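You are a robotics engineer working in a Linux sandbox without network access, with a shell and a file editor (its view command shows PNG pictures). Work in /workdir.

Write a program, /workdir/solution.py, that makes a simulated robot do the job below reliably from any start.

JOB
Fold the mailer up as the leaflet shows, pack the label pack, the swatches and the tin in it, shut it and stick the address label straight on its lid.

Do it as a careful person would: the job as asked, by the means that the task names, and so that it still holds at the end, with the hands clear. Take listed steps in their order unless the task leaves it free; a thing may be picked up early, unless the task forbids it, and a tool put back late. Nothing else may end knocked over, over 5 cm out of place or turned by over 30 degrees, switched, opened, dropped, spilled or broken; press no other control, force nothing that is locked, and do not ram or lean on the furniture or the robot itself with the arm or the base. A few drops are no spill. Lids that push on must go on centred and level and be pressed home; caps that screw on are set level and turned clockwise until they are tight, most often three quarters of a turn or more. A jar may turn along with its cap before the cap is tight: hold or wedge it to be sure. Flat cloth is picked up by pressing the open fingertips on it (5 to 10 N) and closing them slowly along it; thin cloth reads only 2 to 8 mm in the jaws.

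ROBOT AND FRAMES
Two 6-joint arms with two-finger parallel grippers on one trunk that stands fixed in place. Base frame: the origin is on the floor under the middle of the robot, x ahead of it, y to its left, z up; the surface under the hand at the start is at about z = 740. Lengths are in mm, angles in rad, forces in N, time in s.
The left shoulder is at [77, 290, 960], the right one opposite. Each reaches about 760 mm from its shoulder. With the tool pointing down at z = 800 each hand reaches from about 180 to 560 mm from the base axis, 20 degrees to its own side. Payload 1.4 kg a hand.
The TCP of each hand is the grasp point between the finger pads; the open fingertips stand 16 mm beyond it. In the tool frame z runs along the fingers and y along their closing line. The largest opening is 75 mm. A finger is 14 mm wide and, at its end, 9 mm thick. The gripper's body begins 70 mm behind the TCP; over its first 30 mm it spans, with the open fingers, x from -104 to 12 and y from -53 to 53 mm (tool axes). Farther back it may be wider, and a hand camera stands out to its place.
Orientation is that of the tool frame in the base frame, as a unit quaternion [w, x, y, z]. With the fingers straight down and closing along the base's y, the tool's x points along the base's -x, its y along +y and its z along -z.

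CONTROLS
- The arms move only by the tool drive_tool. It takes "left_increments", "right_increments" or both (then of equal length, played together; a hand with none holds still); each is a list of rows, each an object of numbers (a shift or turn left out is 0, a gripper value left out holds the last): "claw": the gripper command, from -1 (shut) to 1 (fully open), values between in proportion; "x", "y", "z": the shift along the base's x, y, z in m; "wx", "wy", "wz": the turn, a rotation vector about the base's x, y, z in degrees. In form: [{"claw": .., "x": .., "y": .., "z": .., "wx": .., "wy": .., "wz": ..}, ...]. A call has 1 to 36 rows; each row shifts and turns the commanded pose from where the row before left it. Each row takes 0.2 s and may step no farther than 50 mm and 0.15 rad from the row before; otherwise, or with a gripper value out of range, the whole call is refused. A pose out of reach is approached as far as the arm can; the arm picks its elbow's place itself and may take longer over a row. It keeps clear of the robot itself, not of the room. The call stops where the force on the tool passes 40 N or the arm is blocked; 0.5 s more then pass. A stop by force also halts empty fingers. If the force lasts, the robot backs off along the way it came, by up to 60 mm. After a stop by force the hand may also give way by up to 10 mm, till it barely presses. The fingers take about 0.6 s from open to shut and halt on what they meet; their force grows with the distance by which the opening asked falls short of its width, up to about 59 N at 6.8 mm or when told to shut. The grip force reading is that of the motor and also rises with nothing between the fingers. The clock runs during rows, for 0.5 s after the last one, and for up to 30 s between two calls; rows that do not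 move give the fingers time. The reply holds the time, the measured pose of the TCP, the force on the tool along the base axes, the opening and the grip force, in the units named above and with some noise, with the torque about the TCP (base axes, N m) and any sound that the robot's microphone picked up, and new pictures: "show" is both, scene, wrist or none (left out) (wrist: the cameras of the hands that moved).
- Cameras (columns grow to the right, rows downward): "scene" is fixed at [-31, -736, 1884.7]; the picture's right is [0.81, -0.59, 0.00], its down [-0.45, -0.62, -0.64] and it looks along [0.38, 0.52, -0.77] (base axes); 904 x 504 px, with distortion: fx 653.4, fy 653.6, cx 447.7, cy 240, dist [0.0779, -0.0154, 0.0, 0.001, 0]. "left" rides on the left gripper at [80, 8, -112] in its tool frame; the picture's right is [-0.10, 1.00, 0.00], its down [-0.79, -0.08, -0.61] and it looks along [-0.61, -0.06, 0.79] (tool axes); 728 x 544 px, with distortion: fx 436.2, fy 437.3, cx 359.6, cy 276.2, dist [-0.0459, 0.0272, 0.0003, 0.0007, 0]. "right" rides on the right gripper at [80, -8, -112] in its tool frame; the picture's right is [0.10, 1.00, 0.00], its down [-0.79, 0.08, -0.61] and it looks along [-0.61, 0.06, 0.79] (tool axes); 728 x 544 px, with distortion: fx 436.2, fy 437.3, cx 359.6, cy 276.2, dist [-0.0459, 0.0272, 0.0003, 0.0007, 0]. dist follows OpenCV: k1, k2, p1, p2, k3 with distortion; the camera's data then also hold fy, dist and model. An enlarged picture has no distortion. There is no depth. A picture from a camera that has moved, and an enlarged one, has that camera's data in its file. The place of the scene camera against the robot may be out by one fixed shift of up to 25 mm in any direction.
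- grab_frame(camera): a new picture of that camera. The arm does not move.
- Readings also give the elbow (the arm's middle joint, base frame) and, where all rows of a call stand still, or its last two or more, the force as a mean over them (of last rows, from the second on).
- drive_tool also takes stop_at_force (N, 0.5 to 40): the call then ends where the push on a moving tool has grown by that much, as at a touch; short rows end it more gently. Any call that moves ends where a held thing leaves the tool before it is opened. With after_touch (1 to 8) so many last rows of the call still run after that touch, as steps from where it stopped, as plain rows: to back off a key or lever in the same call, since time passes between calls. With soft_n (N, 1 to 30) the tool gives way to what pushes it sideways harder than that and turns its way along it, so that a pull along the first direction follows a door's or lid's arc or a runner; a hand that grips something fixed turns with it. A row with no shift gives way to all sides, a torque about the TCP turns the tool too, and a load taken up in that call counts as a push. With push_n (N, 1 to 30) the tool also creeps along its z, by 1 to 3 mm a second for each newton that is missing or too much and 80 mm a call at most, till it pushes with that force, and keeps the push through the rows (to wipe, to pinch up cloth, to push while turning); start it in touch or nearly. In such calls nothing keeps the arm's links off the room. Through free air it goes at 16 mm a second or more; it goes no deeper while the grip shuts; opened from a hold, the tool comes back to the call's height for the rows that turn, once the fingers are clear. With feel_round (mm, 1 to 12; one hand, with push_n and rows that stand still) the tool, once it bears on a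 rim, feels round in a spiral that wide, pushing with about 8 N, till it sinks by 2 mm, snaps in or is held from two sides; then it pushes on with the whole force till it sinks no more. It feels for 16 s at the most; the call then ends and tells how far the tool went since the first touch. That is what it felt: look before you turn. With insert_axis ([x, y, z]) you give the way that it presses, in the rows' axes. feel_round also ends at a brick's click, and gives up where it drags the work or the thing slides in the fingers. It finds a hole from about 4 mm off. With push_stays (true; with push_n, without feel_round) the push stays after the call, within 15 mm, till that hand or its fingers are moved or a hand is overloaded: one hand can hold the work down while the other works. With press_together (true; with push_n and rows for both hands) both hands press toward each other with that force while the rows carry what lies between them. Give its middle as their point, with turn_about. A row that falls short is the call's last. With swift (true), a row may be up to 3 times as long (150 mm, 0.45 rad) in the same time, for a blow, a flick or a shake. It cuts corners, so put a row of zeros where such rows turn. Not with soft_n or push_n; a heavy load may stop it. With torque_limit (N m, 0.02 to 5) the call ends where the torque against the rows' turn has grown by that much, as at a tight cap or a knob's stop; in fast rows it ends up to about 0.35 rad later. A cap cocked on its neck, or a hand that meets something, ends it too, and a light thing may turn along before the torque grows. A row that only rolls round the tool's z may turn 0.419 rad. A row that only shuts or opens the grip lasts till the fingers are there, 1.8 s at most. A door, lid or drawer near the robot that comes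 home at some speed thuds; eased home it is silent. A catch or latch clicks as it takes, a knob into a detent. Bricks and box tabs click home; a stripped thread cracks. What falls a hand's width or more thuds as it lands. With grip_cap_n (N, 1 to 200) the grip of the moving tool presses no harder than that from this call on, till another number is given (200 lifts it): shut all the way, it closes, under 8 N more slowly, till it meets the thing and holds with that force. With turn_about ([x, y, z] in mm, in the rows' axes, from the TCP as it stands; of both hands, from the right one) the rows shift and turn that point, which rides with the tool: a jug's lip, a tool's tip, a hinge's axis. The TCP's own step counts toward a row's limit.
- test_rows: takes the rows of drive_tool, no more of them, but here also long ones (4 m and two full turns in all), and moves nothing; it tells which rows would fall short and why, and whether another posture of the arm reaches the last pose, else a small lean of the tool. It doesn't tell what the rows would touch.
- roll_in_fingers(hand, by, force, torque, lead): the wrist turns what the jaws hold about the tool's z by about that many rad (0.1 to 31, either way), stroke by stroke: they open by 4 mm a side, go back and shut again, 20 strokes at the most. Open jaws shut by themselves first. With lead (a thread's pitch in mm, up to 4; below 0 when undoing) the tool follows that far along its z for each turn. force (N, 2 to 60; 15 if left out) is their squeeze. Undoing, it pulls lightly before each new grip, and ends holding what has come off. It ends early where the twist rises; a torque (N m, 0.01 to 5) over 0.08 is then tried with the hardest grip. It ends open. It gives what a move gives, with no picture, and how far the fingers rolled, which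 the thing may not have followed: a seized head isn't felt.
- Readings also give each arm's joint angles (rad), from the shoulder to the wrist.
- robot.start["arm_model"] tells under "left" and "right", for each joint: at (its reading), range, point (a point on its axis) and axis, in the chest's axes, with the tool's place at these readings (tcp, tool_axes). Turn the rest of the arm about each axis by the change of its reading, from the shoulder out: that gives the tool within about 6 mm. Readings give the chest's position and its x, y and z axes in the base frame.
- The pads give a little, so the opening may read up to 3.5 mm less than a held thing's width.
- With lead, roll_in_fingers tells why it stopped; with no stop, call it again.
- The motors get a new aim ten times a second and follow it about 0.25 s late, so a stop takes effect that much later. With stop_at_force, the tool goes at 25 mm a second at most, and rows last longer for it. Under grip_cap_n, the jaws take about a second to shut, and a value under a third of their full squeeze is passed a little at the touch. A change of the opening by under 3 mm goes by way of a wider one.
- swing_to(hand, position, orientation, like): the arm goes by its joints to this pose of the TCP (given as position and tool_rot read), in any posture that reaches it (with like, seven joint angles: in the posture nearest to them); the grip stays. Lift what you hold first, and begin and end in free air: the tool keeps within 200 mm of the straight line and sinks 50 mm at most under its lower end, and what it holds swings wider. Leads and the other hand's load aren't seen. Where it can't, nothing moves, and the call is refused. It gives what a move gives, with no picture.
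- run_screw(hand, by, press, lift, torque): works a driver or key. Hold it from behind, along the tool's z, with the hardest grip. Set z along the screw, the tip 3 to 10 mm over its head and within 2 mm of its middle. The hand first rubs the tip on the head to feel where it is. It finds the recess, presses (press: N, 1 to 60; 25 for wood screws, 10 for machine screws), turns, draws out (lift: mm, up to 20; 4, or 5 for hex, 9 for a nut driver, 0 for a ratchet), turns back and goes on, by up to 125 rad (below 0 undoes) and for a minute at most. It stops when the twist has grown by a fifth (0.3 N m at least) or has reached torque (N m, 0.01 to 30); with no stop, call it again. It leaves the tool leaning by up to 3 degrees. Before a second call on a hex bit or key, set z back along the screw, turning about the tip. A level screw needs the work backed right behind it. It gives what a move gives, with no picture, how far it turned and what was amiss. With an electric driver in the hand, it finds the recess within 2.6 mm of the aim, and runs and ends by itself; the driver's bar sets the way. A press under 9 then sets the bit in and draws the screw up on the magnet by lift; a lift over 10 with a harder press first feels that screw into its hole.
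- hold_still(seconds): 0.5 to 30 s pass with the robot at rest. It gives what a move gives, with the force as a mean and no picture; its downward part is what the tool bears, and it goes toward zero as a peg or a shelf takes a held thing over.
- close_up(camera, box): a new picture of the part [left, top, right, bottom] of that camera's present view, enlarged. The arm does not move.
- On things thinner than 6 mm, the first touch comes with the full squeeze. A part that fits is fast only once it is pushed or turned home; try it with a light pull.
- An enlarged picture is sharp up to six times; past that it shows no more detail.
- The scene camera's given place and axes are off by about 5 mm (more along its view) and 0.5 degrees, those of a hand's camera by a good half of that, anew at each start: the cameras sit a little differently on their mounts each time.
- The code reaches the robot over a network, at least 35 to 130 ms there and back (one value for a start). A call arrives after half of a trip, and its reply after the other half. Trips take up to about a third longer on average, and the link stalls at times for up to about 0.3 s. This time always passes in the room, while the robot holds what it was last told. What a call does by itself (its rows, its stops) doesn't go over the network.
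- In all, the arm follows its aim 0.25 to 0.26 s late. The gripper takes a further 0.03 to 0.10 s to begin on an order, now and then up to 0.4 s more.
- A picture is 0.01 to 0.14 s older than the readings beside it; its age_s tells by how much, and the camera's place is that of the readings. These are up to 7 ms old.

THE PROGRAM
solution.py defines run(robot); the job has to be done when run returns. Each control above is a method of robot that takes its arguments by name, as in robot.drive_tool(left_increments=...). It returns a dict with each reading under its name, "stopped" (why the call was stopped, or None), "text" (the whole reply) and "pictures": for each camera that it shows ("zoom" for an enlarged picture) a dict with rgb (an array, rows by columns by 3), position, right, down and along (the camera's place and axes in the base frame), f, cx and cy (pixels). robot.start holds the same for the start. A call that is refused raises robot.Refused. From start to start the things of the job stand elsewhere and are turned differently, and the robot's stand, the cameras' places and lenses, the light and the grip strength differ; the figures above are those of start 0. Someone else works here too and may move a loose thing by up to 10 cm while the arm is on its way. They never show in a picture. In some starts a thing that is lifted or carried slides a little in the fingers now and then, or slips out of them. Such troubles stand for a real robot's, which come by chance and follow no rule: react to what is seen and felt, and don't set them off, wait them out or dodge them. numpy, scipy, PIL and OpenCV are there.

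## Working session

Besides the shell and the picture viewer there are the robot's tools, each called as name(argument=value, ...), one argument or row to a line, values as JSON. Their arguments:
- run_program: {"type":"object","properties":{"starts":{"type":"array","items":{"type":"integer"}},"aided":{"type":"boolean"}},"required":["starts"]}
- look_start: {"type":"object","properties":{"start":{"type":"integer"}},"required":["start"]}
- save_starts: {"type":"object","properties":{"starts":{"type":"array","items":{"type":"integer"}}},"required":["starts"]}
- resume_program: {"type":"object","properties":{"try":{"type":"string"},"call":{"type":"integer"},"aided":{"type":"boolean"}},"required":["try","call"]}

Start 0 reads:
time: 0.0
left_position: [303.3, 144.0, 1021.3]
left_tool_rot: [0.007, 0.005, 1.0, 0.003]
left_wrist_force: [0.3, 0.0, 0.2]
left_moment: [-0.01, 0.0, -0.02]
left_width: 74.9
left_grasp_force: 0.0
left_joint angles: [0.504, 0.215, 0.0, 1.421, 1.496, 1.581, 0.494]
left_elbow: [125.6, 264.4, 1216.5]
right_position: [305.7, -132.6, 953.3]
right_tool_rot: [-0.003, -0.005, 1.0, 0.006]
right_wrist_force: [0.2, 0.7, 0.2]
right_moment: [0.0, 0.03, 0.01]
right_width: 75.0
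right_grasp_force: 0.1
right_joint angles: [0.518, 0.243, 0.0, 1.66, 1.237, 1.557, 0.51]
right_elbow: [132.0, -259.5, 1216.3]
chest position: [0.1, 0.1, 960.0]
chest axes: [[1.0, 0.0, 0.0], [0.0, 1.0, 0.0], [0.0, 0.0, 1.0]]
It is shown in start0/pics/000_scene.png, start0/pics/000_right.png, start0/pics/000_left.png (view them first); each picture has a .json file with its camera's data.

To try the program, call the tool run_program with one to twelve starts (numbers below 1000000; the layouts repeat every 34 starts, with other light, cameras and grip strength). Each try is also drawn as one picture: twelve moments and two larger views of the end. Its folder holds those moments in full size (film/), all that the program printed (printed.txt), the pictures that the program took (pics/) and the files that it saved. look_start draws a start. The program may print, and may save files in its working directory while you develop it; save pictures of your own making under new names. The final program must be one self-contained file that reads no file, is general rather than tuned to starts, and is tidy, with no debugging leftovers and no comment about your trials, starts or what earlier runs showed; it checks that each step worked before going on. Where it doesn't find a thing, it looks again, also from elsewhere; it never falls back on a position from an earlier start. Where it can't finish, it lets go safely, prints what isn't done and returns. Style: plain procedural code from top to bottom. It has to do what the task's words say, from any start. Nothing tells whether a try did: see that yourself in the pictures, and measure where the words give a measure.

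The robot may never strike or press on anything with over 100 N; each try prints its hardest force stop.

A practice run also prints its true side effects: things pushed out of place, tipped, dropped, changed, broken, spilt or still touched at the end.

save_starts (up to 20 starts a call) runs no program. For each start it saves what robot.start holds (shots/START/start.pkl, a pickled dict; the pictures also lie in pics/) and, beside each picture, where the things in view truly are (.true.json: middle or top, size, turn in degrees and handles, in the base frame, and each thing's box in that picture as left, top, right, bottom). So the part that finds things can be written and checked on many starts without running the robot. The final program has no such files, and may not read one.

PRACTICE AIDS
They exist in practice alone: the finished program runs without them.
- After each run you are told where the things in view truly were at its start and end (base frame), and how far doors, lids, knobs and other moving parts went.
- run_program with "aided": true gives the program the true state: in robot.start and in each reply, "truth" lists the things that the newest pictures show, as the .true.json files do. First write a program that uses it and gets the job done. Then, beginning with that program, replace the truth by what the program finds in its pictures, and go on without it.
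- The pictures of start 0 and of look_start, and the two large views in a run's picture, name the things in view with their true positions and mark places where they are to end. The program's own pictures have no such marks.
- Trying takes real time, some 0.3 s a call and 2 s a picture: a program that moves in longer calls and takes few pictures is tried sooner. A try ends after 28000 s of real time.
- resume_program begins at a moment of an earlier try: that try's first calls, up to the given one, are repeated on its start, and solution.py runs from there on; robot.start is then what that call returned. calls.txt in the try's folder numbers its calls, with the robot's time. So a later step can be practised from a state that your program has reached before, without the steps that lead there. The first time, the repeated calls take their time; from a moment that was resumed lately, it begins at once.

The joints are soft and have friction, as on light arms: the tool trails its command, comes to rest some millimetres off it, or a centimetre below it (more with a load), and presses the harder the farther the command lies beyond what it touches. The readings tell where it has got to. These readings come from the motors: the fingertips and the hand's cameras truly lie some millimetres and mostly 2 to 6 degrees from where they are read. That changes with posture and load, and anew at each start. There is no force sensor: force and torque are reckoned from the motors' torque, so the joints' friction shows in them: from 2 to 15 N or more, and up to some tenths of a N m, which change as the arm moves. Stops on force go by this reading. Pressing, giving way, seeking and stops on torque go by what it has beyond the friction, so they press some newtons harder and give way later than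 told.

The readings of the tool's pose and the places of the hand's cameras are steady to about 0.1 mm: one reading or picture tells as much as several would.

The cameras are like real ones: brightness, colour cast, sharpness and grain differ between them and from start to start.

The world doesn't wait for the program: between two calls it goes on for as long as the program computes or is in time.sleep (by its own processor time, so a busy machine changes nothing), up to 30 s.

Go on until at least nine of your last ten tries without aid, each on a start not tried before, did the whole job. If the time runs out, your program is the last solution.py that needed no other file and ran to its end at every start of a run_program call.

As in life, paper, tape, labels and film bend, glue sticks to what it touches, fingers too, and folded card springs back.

```bash
cd /workdir; ls -laR . | head -50; nproc; free -g; python3 -c "import cv2, scipy, numpy; print(cv2.__version__, scipy.__version__, numpy.__version__)"
```

```text
.:
total 16
drwxr-xr-x  4 agent agent 4096 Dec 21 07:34 .
drwxr-xr-x 22 root  root  4096 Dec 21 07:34 ..
drwxr-xr-x  2 agent agent 4096 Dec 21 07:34 pics
drwxr-xr-x  3 agent agent 4096 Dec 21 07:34 start0

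./pics:
total 8
drwxr-xr-x 2 agent agent 4096 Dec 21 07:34 .
drwxr-xr-x 4 agent agent 4096 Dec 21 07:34 ..

./start0:
total 12
drwxr-xr-x 3 agent agent 4096 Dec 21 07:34 .
drwxr-xr-x 4 agent agent 4096 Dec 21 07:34 ..
drwxr-xr-x 2 agent agent 4096 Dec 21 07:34 pics

./start0/pics:
total 1524
drwxr-xr-x 2 agent agent   4096 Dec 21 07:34 .
drwxr-xr-x 3 agent agent   4096 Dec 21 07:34 ..
-rw-r--r-- 1 agent agent    272 Jan  1  1970 000_left.json
-rw-r--r-- 1 agent agent 467670 Jan  1  1970 000_left.png
-rw-r--r-- 1 agent agent    275 Jan  1  1970 000_right.json
-rw-r--r-- 1 agent agent 464643 Jan  1  1970 000_right.png
-rw-r--r-- 1 agent agent    271 Jan  1  1970 000_scene.json
-rw-r--r-- 1 agent agent 599394 Jan  1  1970 000_scene.png
2
               total        used        free      shared  buff/cache   available
Mem:               3           0           3           0           0           3
Swap:              0           0           0
4.12.0 1.16.1 2.3.5
```

View /workdir/start0/pics/000_scene.png

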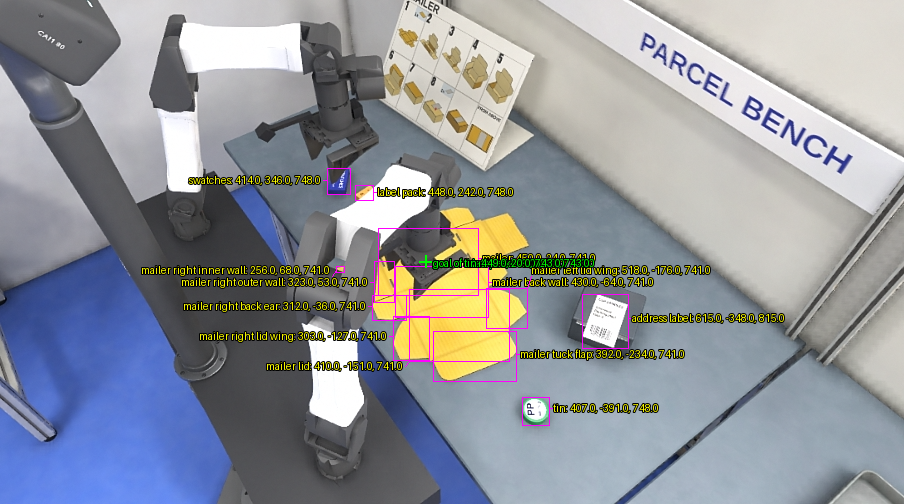

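View /workdir/start0/pics/000_right.png

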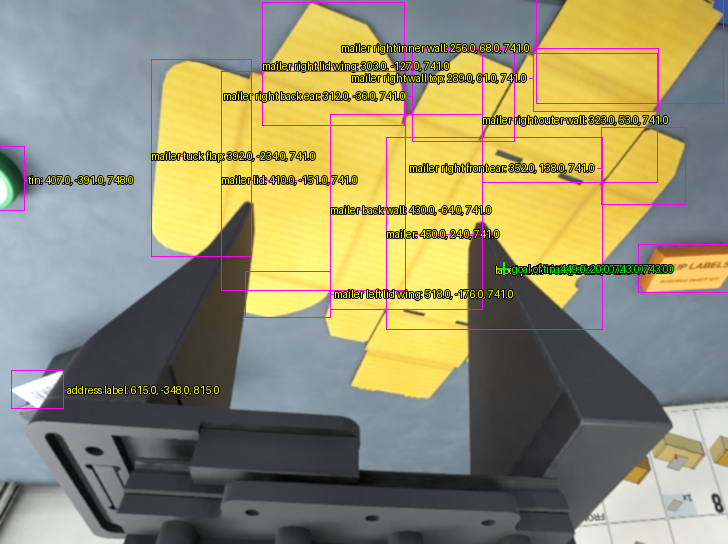

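View /workdir/start0/pics/000_left.png

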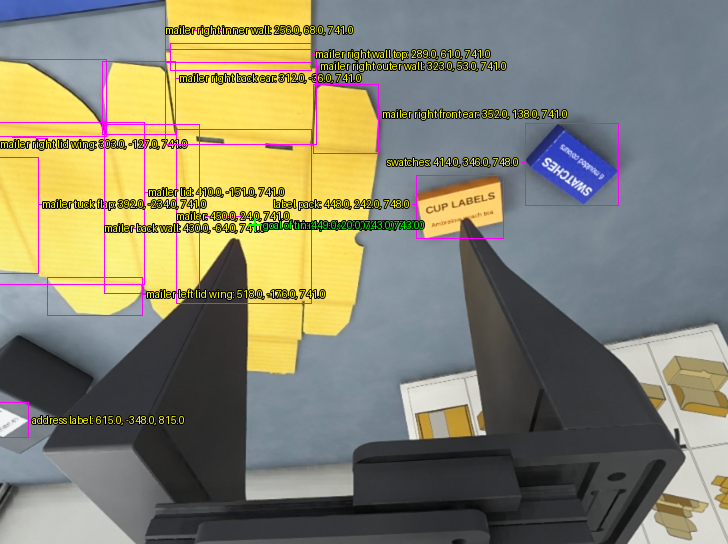

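save_starts(
  starts=[0,1,2,3,4,5,6,7,8,9,10,11,12,13,14,15,16,17,18,19],
)

```text
shots/0: start.pkl, pics/000_scene.true.json, pics/000_right.true.json, pics/000_left.true.json
shots/1: start.pkl, pics/000_scene.true.json, pics/000_right.true.json, pics/000_left.true.json
shots/2: start.pkl, pics/000_scene.true.json, pics/000_right.true.json, pics/000_left.true.json
shots/3: start.pkl, pics/000_scene.true.json, pics/000_right.true.json, pics/000_left.true.json
shots/4: start.pkl, pics/000_scene.true.json, pics/000_right.true.json, pics/000_left.true.json
shots/5: start.pkl, pics/000_scene.true.json, pics/000_right.true.json, pics/000_left.true.json
shots/6: start.pkl, pics/000_scene.true.json, pics/000_right.true.json, pics/000_left.true.json
shots/7: start.pkl, pics/000_scene.true.json, pics/000_right.true.json, pics/000_left.true.json
shots/8: start.pkl, pics/000_scene.true.json, pics/000_right.true.json, pics/000_left.true.json
shots/9: start.pkl, pics/000_scene.true.json, pics/000_right.true.json, pics/000_left.true.json
shots/10: start.pkl, pics/000_scene.true.json, pics/000_right.true.json, pics/000_left.true.json
shots/11: start.pkl, pics/000_scene.true.json, pics/000_right.true.json, pics/000_left.true.json
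shots/12: start.pkl, pics/000_scene.true.json, pics/000_right.true.json, pics/000_left.true.json
shots/13: start.pkl, pics/000_scene.true.json, pics/000_right.true.json, pics/000_left.true.json
shots/14: start.pkl, pics/000_scene.true.json, pics/000_right.true.json, pics/000_left.true.json
shots/15: start.pkl, pics/000_scene.true.json, pics/000_right.true.json, pics/000_left.true.json
shots/16: start.pkl, pics/000_scene.true.json, pics/000_right.true.json, pics/000_left.true.json
shots/17: start.pkl, pics/000_scene.true.json, pics/000_right.true.json, pics/000_left.true.json
shots/18: start.pkl, pics/000_scene.true.json, pics/000_right.true.json, pics/000_left.true.json
shots/19: start.pkl, pics/000_scene.true.json, pics/000_right.true.json, pics/000_left.true.json
```

```bash
cd /workdir; cat start0/pics/*.json; ls -R shots | head -30
```

```text
{"position": [222.2, 152.6, 1130.8], "right": [0.108, 0.9941, 0.0059], "down": [0.7771, -0.0882, 0.6231], "along": [0.62, -0.0628, -0.7821], "f": 436.2, "cx": 359.6, "cy": 276.2, "fy": 437.3, "dist": [-0.0459, 0.0272, 0.0003, 0.0007, 0], "model": "radial", "age_s": 0.026}{"position": [225.3, -141.4, 1064.4], "right": [-0.1076, 0.9941, 0.0118], "down": [0.7895, 0.0782, 0.6089], "along": [0.6043, 0.0748, -0.7931], "f": 436.2, "cx": 359.6, "cy": 276.2, "fy": 437.3, "dist": [-0.0459, 0.0272, 0.0003, 0.0007, 0], "model": "radial", "age_s": 0.035}{"position": [-31.0, -736.0, 1884.7], "right": [0.8063, -0.5915, 0.0], "down": [-0.4543, -0.6193, -0.6404], "along": [0.3788, 0.5163, -0.7681], "f": 653.4, "cx": 447.7, "cy": 240.0, "fy": 653.6, "dist": [0.0779, -0.0154, 0.0, 0.001, 0], "model": "radial", "age_s": 0.041}shots:
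0
1
10
11
12
13
14
15
16
17
18
19
2
3
4
5
6
7
8
9

shots/0:
pics
start.pkl

shots/0/pics:
000_left.json
000_left.png
000_left.true.json
```

```bash
cd /workdir; cat shots/0/pics/000_scene.true.json; echo; python3 -c "
import pickle
d=pickle.load(open('shots/0/start.pkl','rb'))
for k,v in d.items():
    if k=='pictures':
        for c,p in v.items(): print(c,{a:(b.shape if hasattr(b,'shape') and a=='rgb' else b) for a,b in p.items()})
    else: print(k,':',v)
"
```

```text
{"time_s": 0.0, "things": [{"name": "mailer", "centre": [450.0, 24.0, 741.0], "size": [196.0, 118.0, 3.0], "yaw": 167.0, "tilt": 0, "foot_top_z": [740.0, 743.0], "box": [378, 228, 478, 295]}, {"name": "label pack", "centre": [448.0, 242.0, 748.0], "size": [80.0, 45.0, 16.0], "yaw": 98.0, "tilt": 0, "foot_top_z": [740.0, 756.0], "box": [355, 185, 373, 200]}, {"name": "mailer inside", "top": [449.0, 20.0, 743.0], "size": [152.0, 91.0], "yaw": 167.0}, {"name": "swatches", "centre": [414.0, 346.0, 748.0], "size": [75.0, 42.0, 17.0], "yaw": -128.0, "tilt": 0, "foot_top_z": [740.0, 757.0], "box": [327, 168, 350, 194]}, {"name": "tin", "centre": [407.0, -391.0, 748.0], "size": [49.0, 49.0, 17.0], "yaw": 54.0, "tilt": 0, "foot_top_z": [740.0, 757.0], "box": [522, 397, 549, 425]}, {"name": "address label", "centre": [615.0, -348.0, 815.0], "size": [60.0, 105.0, 0.0], "yaw": -60.0, "tilt": 0, "foot_top_z": [814.0, 816.0], "box": [582, 294, 628, 348]}, {"name": "mailer right lid wing", "centre": [303.0, -127.0, 741.0], "handles": [[278.0, -134.0, 741.0]], "moves": "turns", "axis": [0.22, 0.98, 0.0], "pivot": [326.0, -130.0, 741.0], "now": 0.0, "shut_open": [90.0, 0.0], "box": [393, 316, 429, 360]}, {"name": "mailer right back ear", "centre": [312.0, -36.0, 741.0], "handles": [[293.0, -27.0, 741.0]], "moves": "turns",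 "axis": [0.22, 0.98, 0.0], "pivot": [337.0, -44.0, 741.0], "now": 0.0, "shut_open": [90.0, 0.0], "box": [372, 295, 406, 320]}, {"name": "mailer lid", "centre": [410.0, -151.0, 741.0], "moves": "turns", "axis": [-0.98, 0.22, 0.0], "pivot": [423.0, -95.0, 741.0], "now": -0.0, "shut_open": [90.0, 0.0], "box": [409, 289, 509, 361]}, {"name": "mailer tuck flap", "centre": [392.0, -234.0, 741.0], "handles": [[387.0, -253.0, 741.0]], "moves": "turns", "axis": [-0.98, 0.22, 0.0], "pivot": [398.0, -206.0, 741.0], "now": -0.0, "shut_open": [90.0, 0.0], "box": [433, 331, 516, 381]}, {"name": "mailer back wall", "centre": [430.0, -64.0, 741.0], "moves": "turns", "axis": [-0.98, 0.22, 0.0], "pivot": [437.0, -33.0, 741.0], "now": -0.0, "shut_open": [90.0, 0.0], "box": [395, 266, 488, 317]}, {"name": "mailer right outer wall", "centre": [323.0, 53.0, 741.0], "moves": "turns", "axis": [0.22, 0.98, 0.0], "pivot": [354.0, 46.0, 741.0], "now": -0.0, "shut_open": [90.0, 0.0], "box": [374, 261, 394, 302]}, {"name": "mailer right front ear", "centre": [352.0, 138.0, 741.0], "handles": [[331.0, 139.0, 741.0]], "moves": "turns", "axis": [0.22, 0.98, 0.0], "pivot": [378.0, 134.0, 741.0], "now": -0.0, "shut_open": [90.0, 0.0]}, {"name": "mailer right wall top", "centre": [289.0, 61.0, 741.0], "moves": "turns", "axis": [0.22, 0.98, 0.0], "pivot": [293.0, 60.0, 741.0], "now": -0.0, "shut_open": [90.0, 0.0]}, {"name": "mailer right inner wall", "centre": [256.0, 68.0, 741.0], "handles": [[233.0, 73.0, 741.0]], "moves": "turns", "axis": [0.22, 0.98, 0.0], "pivot": [286.0, 61.0, 741.0], "now": -0.0, "shut_open": [90.0, 0.0], "box": [336, 266, 344, 272]}, {"name": "mailer left lid wing", "centre": [518.0, -176.0, 741.0], "handles": [[537.0, -193.0, 741.0]], "moves": "turns", "axis": [-0.22, -0.98, 0.0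], "pivot": [496.0, -168.0, 741.0], "now": 0.0, "shut_open": [90.0, 0.0], "box": [486, 288, 527, 328]}]}
stopped : None
text : time: 0.0
left_position: [303.3, 144.0, 1021.3]
left_tool_rot: [0.007, 0.005, 1.0, 0.003]
left_wrist_force: [0.3, 0.0, 0.2]
left_moment: [-0.01, 0.0, -0.02]
left_width: 74.9
left_grasp_force: 0.0
left_joint angles: [0.504, 0.215, 0.0, 1.421, 1.496, 1.581, 0.494]
left_elbow: [125.6, 264.4, 1216.5]
right_position: [305.7, -132.6, 953.3]
right_tool_rot: [-0.003, -0.005, 1.0, 0.006]
right_wrist_force: [0.2, 0.7, 0.2]
right_moment: [0.0, 0.03, 0.01]
right_width: 75.0
right_grasp_force: 0.1
right_joint angles: [0.518, 0.243, 0.0, 1.66, 1.237, 1.557, 0.51]
right_elbow: [132.0, -259.5, 1216.3]
chest position: [0.1, 0.1, 960.0]
chest axes: [[1.0, 0.0, 0.0], [0.0, 1.0, 0.0], [0.0, 0.0, 1.0]]
time : 0.0
left_position : [303.3, 144.0, 1021.3]
left_tool_rot : [0.007, 0.005, 1.0, 0.003]
left_wrist_force : [0.3, 0.0, 0.2]
left_moment : [-0.01, 0.0, -0.02]
left_width : 74.9
left_grasp_force : 0.0
left_joint angles : [0.504, 0.215, 0.0, 1.421, 1.496, 1.581, 0.494]
left_elbow : [125.6, 264.4, 1216.5]
right_position : [305.7, -132.6, 953.3]
right_tool_rot : [-0.003, -0.005, 1.0, 0.006]
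right_wrist_force : [0.2, 0.7, 0.2]
right_moment : [0.0, 0.03, 0.01]
right_width : 75.0
right_grasp_force : 0.1
right_joint angles : [0.518, 0.243, 0.0, 1.66, 1.237, 1.557, 0.51]
right_elbow : [132.0, -259.5, 1216.3]
chest position : [0.1, 0.1, 960.0]
chest axes : [[1.0, 0.0, 0.0], [0.0, 1.0, 0.0], [0.0, 0.0, 1.0]]
scene {'position': array([ -31. , -736. , 1884.7]), 'right': array([ 0.8063, -0.5915,  0.    ]), 'down': array([-0.4543, -0.6193, -0.6404]), 'along': array([ 0.3788,  0.5163, -0.7681]), 'f': 653.4, 'cx': 447.7, 'cy': 240.0, 'fy': 653.6, 'dist': array([ 0.0779, -0.0154,  0.    ,  0.001 ,  0.    ]), 'model': 'radial', 'age_s': 0.041, 'rgb': (504, 904, 3)}
right {'position': array([ 225.3, -141.4, 1064.4]), 'right': array([-0.1076,  0.9941,  0.0118]), 'down': array([0.7895, 0.0782, 0.6089]), 'along': array([ 0.6043,  0.0748, -0.7931]), 'f': 436.2, 'cx': 359.6, 'cy': 276.2, 'fy': 437.3, 'dist': array([-0.0459,  0.0272,  0.0003,  0.0007,  0.    ]), 'model': 'radial', 'age_s': 0.035, 'rgb': (544, 728, 3)}
left {'position': array([ 222.2,  152.6, 1130.8]), 'right': array([0.108 , 0.9941, 0.0059]), 'down': array([ 0.7771, -0.0882,  0.6231]), 'along': array([ 0.62  , -0.0628, -0.7821]), 'f': 436.2, 'cx': 359.6, 'cy': 276.2, 'fy': 437.3, 'dist': array([-0.0459,  0.0272,  0.0003,  0.0007,  0.    ]), 'model': 'radial', 'age_s': 0.026, 'rgb': (544, 728, 3)}
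arm_model : {'left': {'at': [0.50423, 0.2152, 0.0, 1.42, 1.49627, 1.58214, 0.49375], 'range': [[-2.58309, 3.01942], [-1.53589, 2.05949], [0.0, 0.0], [0.03491, 3.05433], [-1.53589, 1.53589], [0.03491, 3.10669], [-2.05949, 2.05949]], 'point': [[60.0, 300.0, -40.9], [77.5, 290.3, 0.0], [77.5, 290.3, 0.0], [126.9, 263.1, 257.9], [344.3, 143.1, 302.0], [379.5, 123.6, 228.4], [345.5, 142.9, 192.7]], 'axis': [[0.0, 0.0, -1.0], [0.4832, 0.8755, 0.0], [0.0, 0.0, 0.0], [0.4832, 0.8755, 0.0], [0.4832, 0.8755, 0.0], [0.8755, -0.4832, 0.0101], [-0.0143, -0.005, 0.9999]], 'slides': [False, False, False, False, False, False, False], 'tcp': [303.3, 144.0, 61.1], 'tool_axes': [[-0.9998, 0.0106, -0.0143], [0.0105, 0.9999, 0.0052], [0.0143, 0.005, -0.9999]]}, 'right': {'at': [0.51906, 0.2426, 0.0, 1.65981, 1.23831, 1.55718, 0.50911], 'range': [[-2.58309, 3.01942], [-1.53589, 2.05949], [0.0, 0.0], [0.03491, 3.05433], [-1.53589, 1.53589], [0.03491, 3.10669], [-2.05949, 2.05949]], 'point': [[60.0, -300.0, -40.9], [77.4, -290.1, 0.0], [77.4, -290.1, 0.0], [132.4, -258.6, 256.3], [350.5, -134.0, 233.3], [384.9, -114.4, 159.3], [350.4, -133.5, 124.0]], 'axis': [[0.0, 0.0, 1.0], [-0.4961, 0.8683, 0.0], [0.0, 0.0, 0.0], [-0.4961, 0.8683, 0.0], [-0.4961, 0.8683, 0.0], [-0.8683, -0.4961, -0.001], [-0.0058, 0.0122, -0.9999]], 'slides': [False, False, False, False, False, False, False], 'tcp': [305.6, -132.4, -6.8], 'tool_axes': [[-0.9999, -0.01, 0.0057], [-0.01, 0.9999, 0.0123], [-0.0058, 0.0122, -0.9999]]}}
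```

save_starts(
  starts=[20,21,22,23,24,25,26,27,28,29,30,31,32,33],
)

```text
shots/20: start.pkl, pics/000_scene.true.json, pics/000_right.true.json, pics/000_left.true.json
shots/21: start.pkl, pics/000_scene.true.json, pics/000_right.true.json, pics/000_left.true.json
shots/22: start.pkl, pics/000_scene.true.json, pics/000_right.true.json, pics/000_left.true.json
shots/23: start.pkl, pics/000_scene.true.json, pics/000_right.true.json, pics/000_left.true.json
shots/24: start.pkl, pics/000_scene.true.json, pics/000_right.true.json, pics/000_left.true.json
shots/25: start.pkl, pics/000_scene.true.json, pics/000_right.true.json, pics/000_left.true.json
shots/26: start.pkl, pics/000_scene.true.json, pics/000_right.true.json, pics/000_left.true.json
shots/27: start.pkl, pics/000_scene.true.json, pics/000_right.true.json, pics/000_left.true.json
shots/28: start.pkl, pics/000_scene.true.json, pics/000_right.true.json, pics/000_left.true.json
shots/29: start.pkl, pics/000_scene.true.json, pics/000_right.true.json, pics/000_left.true.json
shots/30: start.pkl, pics/000_scene.true.json, pics/000_right.true.json, pics/000_left.true.json
shots/31: start.pkl, pics/000_scene.true.json, pics/000_right.true.json, pics/000_left.true.json
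shots/32: start.pkl, pics/000_scene.true.json, pics/000_right.true.json, pics/000_left.true.json
shots/33: start.pkl, pics/000_scene.true.json, pics/000_right.true.json, pics/000_left.true.json
```

```bash
cd /workdir; mkdir -p tools v; cat > tools/overview.py <<'E'
import json,glob,numpy as np,cv2
for s in range(34):
    T={}
    for c in ['scene','left','right']:
        for t in json.load(open(f'shots/{s}/pics/000_{c}.true.json'))['things']:
            T.setdefault(t['name'],t)
    o=f'{s:2d} '
    for n in ['mailer','label pack','swatches','tin','address label']:
        t=T.get(n)
        o+= f"| {n[:5]} {[int(x) for x in t['centre']]} {[int(x) for x in t['size']]} {int(t['yaw'])} " if t else f'| {n} ? '
    print(o)
ims=[cv2.imread(f'shots/{s}/pics/000_scene.png') for s in range(34)]
for k in range(0,34,6):
    g=ims[k:k+6]
    while len(g)<6: g.append(np.zeros_like(g[0]))
    cv2.imwrite(f'v/sc{k}.png',np.vstack([np.hstack(g[i:i+2]) for i in (0,2,4)]))
E
python3 tools/overview.py
```

```text
 0 | maile [450, 24, 741] [196, 118, 3] 167 | label [448, 242, 748] [80, 45, 16] 98 | swatc [414, 346, 748] [75, 42, 17] -128 | tin [407, -391, 748] [49, 49, 17] 54 | addre [615, -348, 815] [60, 105, 0] -60 
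 1 | maile [365, -107, 741] [196, 118, 3] -114 | label [576, 150, 748] [80, 45, 16] 25 | swatc [352, 240, 748] [75, 42, 17] -102 | tin [427, -458, 748] [49, 49, 17] 49 | addre [593, -404, 815] [60, 105, 0] -112 
 2 | maile [387, -35, 741] [196, 118, 3] -2 | label [337, 428, 748] [80, 45, 16] -141 | swatc [264, 316, 748] [75, 42, 17] -52 | tin [347, -352, 748] [49, 49, 17] -81 | addre [499, -375, 815] [60, 105, 0] -55 
 3 | maile [464, -72, 741] [196, 118, 3] 20 | label [337, 272, 748] [80, 45, 16] -124 | swatc [443, 329, 748] [75, 42, 17] 133 | tin [315, -261, 748] [49, 49, 17] -34 | addre [486, -433, 815] [60, 105, 0] -78 
 4 | maile [426, 74, 741] [196, 118, 3] 145 | label [492, 424, 748] [80, 45, 16] -172 | swatc [351, 368, 748] [75, 42, 17] -142 | tin [315, -333, 748] [49, 49, 17] -29 | addre [476, -306, 815] [60, 105, 0] -66 
 5 | maile [421, 36, 741] [196, 118, 3] -116 | label [383, 343, 748] [80, 45, 16] -179 | swatc [301, 245, 748] [75, 42, 17] 50 | tin [461, -504, 748] [49, 49, 17] -39 | address label ? 
 6 | maile [507, 55, 741] [196, 118, 3] 142 | label [387, 394, 748] [80, 45, 16] 154 | swatc [638, 220, 748] [75, 42, 17] 76 | tin [346, -280, 748] [49, 49, 17] 167 | addre [563, -402, 815] [60, 105, 0] -103 
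 7 | maile [362, -96, 741] [196, 118, 3] -94 | label [389, 230, 748] [80, 45, 16] -74 | swatches ? | tin ? | addre [540, -438, 815] [60, 105, 0] -63 
 8 | maile [421, -64, 741] [196, 118, 3] -151 | label [375, 299, 748] [80, 45, 16] -24 | swatc [365, 408, 748] [75, 42, 17] 129 | tin [386, -478, 748] [49, 49, 17] -133 | addre [575, -426, 815] [60, 105, 0] -95 
 9 | maile [429, 29, 741] [196, 118, 3] 113 | label [491, 328, 748] [80, 45, 16] 41 | swatc [392, 389, 748] [75, 42, 17] 68 | tin [267, -252, 748] [49, 49, 17] -166 | addre [394, -382, 815] [60, 105, 0] -94 
10 | maile [293, -72, 741] [196, 118, 3] -99 | label [514, 242, 748] [80, 45, 16] 31 | swatc [457, 159, 748] [75, 42, 17] -9 | tin [560, -284, 748] [49, 49, 17] 165 | addre [506, -445, 815] [60, 105, 0] -80 
11 | maile [441, -57, 741] [196, 118, 3] -83 | label [423, 314, 748] [80, 45, 16] 87 | swatc [578, 320, 748] [75, 42, 17] -114 | tin [422, -369, 748] [49, 49, 17] 1 | addre [692, -259, 815] [60, 105, 0] -72 
12 | maile [469, -168, 741] [196, 118, 3] 42 | label [487, 153, 748] [80, 45, 16] 107 | swatc [380, 249, 748] [75, 42, 17] -143 | tin [466, -524, 748] [49, 49, 17] -5 | addre [640, -390, 815] [60, 105, 0] -70 
13 | maile [475, 42, 741] [196, 118, 3] 99 | label [368, 338, 748] [80, 45, 16] 8 | swatc [490, 406, 748] [75, 42, 17] 56 | tin [364, -236, 748] [49, 49, 17] -159 | addre [497, -323, 815] [60, 105, 0] -114 
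14 | maile [562, -14, 741] [196, 118, 3] 98 | label [472, 346, 748] [80, 45, 16] -95 | swatc [386, 224, 748] [75, 42, 17] -103 | tin [358, -366, 748] [49, 49, 17] 155 | addre [536, -476, 815] [60, 105, 0] -71 
15 | maile [349, -44, 741] [196, 118, 3] -92 | label [494, 234, 748] [80, 45, 16] -57 | swatc [361, 282, 748] [75, 42, 17] 52 | tin [700, -181, 748] [49, 49, 17] 118 | addre [644, -356, 815] [60, 105, 0] -96 
16 | maile [443, -51, 741] [196, 118, 3] -108 | label [632, 241, 748] [80, 45, 16] 166 | swatc [427, 273, 748] [75, 42, 17] 85 | tin [677, -335, 748] [49, 49, 17] 93 | addre [446, -418, 815] [60, 105, 0] -73 
17 | maile [459, 16, 741] [196, 118, 3] 55 | label [425, 398, 748] [80, 45, 16] -42 | swatc [306, 317, 748] [75, 42, 17] -153 | tin [406, -273, 748] [49, 49, 17] -79 | addre [642, -398, 815] [60, 105, 0] -62 
18 | maile [423, -50, 741] [196, 118, 3] -121 | label [478, 413, 748] [80, 45, 16] 45 | swatc [375, 251, 748] [75, 42, 17] 80 | tin [310, -325, 748] [49, 49, 17] -10 | addre [478, -396, 815] [60, 105, 0] -112 
19 | maile [430, -187, 741] [196, 118, 3] 26 | label [551, 298, 748] [80, 45, 16] -89 | swatc [470, 269, 748] [75, 42, 17] 90 | tin [305, -352, 748] [49, 49, 17] 34 | addre [403, -494, 815] [60, 105, 0] -119 
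20 | maile [418, 111, 741] [196, 118, 3] -90 | label [442, 464, 748] [80, 45, 16] 64 | swatc [354, 425, 748] [75, 42, 17] -79 | tin [679, -48, 748] [49, 49, 17] 143 | addre [494, -282, 815] [60, 105, 0] -104 
21 | maile [453, -36, 741] [196, 118, 3] -27 | label [420, 344, 748] [80, 45, 16] -108 | swatc [306, 323, 748] [75, 42, 17] 169 | tin [442, -384, 748] [49, 49, 17] 9 | addre [616, -412, 815] [60, 105, 0] -58 
22 | maile [446, -28, 741] [196, 118, 3] 153 | label [492, 183, 748] [80, 45, 16] -113 | swatc [419, 288, 748] [75, 42, 17] 114 | tin [391, -359, 748] [49, 49, 17] -179 | addre [551, -434, 815] [60, 105, 0] -93 
23 | maile [379, -79, 741] [196, 118, 3] -129 | label [464, 377, 748] [80, 45, 16] -35 | swatc [354, 178, 748] [75, 42, 17] 138 | tin [413, -434, 748] [49, 49, 17] 171 | addre [596, -376, 815] [60, 105, 0] -54 
24 | maile [404, -56, 741] [196, 118, 3] -75 | label [346, 363, 748] [80, 45, 16] -174 | swatc [390, 259, 748] [75, 42, 17] -158 | tin [315, -488, 748] [49, 49, 17] -48 | addre [619, -315, 815] [60, 105, 0] -96 
25 | maile [468, -81, 741] [196, 118, 3] -71 | label [528, 247, 748] [80, 45, 16] -123 | swatc [633, 225, 748] [75, 42, 17] -53 | tin [465, -340, 748] [49, 49, 17] 47 | addre [708, -465, 815] [60, 105, 0] -65 
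26 | maile [348, 82, 741] [196, 118, 3] -118 | label [424, 370, 748] [80, 45, 16] -30 | swatc [270, 390, 748] [75, 42, 17] 76 | tin [368, -191, 748] [49, 49, 17] 6 | addre [545, -348, 815] [60, 105, 0] -58 
27 | maile [467, -5, 741] [196, 118, 3] -88 | label [401, 305, 748] [80, 45, 16] 94 | swatc [504, 362, 748] [75, 42, 17] 69 | tin [632, -188, 748] [49, 49, 17] 120 | addre [564, -365, 815] [60, 105, 0] -116 
28 | maile [401, -89, 741] [196, 118, 3] 121 | label [575, 260, 748] [80, 45, 16] -134 | swatc [338, 278, 748] [75, 42, 17] -13 | tin [315, -385, 748] [49, 49, 17] -139 | addre [605, -352, 815] [60, 105, 0] -97 
29 | maile [390, 92, 741] [196, 118, 3] -132 | label [446, 369, 748] [80, 45, 16] -32 | swatc [339, 490, 748] [75, 42, 17] -89 | tin [339, -369, 748] [49, 49, 17] 153 | addre [494, -331, 815] [60, 105, 0] -83 
30 | maile [466, -32, 741] [196, 118, 3] 9 | label [253, 518, 748] [80, 45, 16] 10 | swatc [242, 392, 748] [75, 42, 17] -77 | tin [322, -301, 748] [49, 49, 17] 101 | addre [476, -290, 815] [60, 105, 0] -90 
31 | maile [447, 16, 741] [196, 118, 3] -113 | label [413, 368, 748] [80, 45, 16] 78 | swatc [533, 317, 748] [75, 42, 17] 51 | tin [403, -300, 748] [49, 49, 17] 110 | addre [679, -287, 815] [60, 105, 0] -74 
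32 | maile [471, -3, 741] [196, 118, 3] -116 | label [599, 311, 748] [80, 45, 16] 73 | swatc [462, 362, 748] [75, 42, 17] -115 | tin [414, -322, 748] [49, 49, 17] 153 | addre [604, -420, 815] [60, 105, 0] -79 
33 | maile [515, -77, 741] [196, 118, 3] 156 | label [358, 139, 748] [80, 45, 16] -5 | swatc [410, 262, 748] [75, 42, 17] 118 | tin [281, -281, 748] [49, 49, 17] -92 | addre [552, -441, 815] [60, 105, 0] -97 
```

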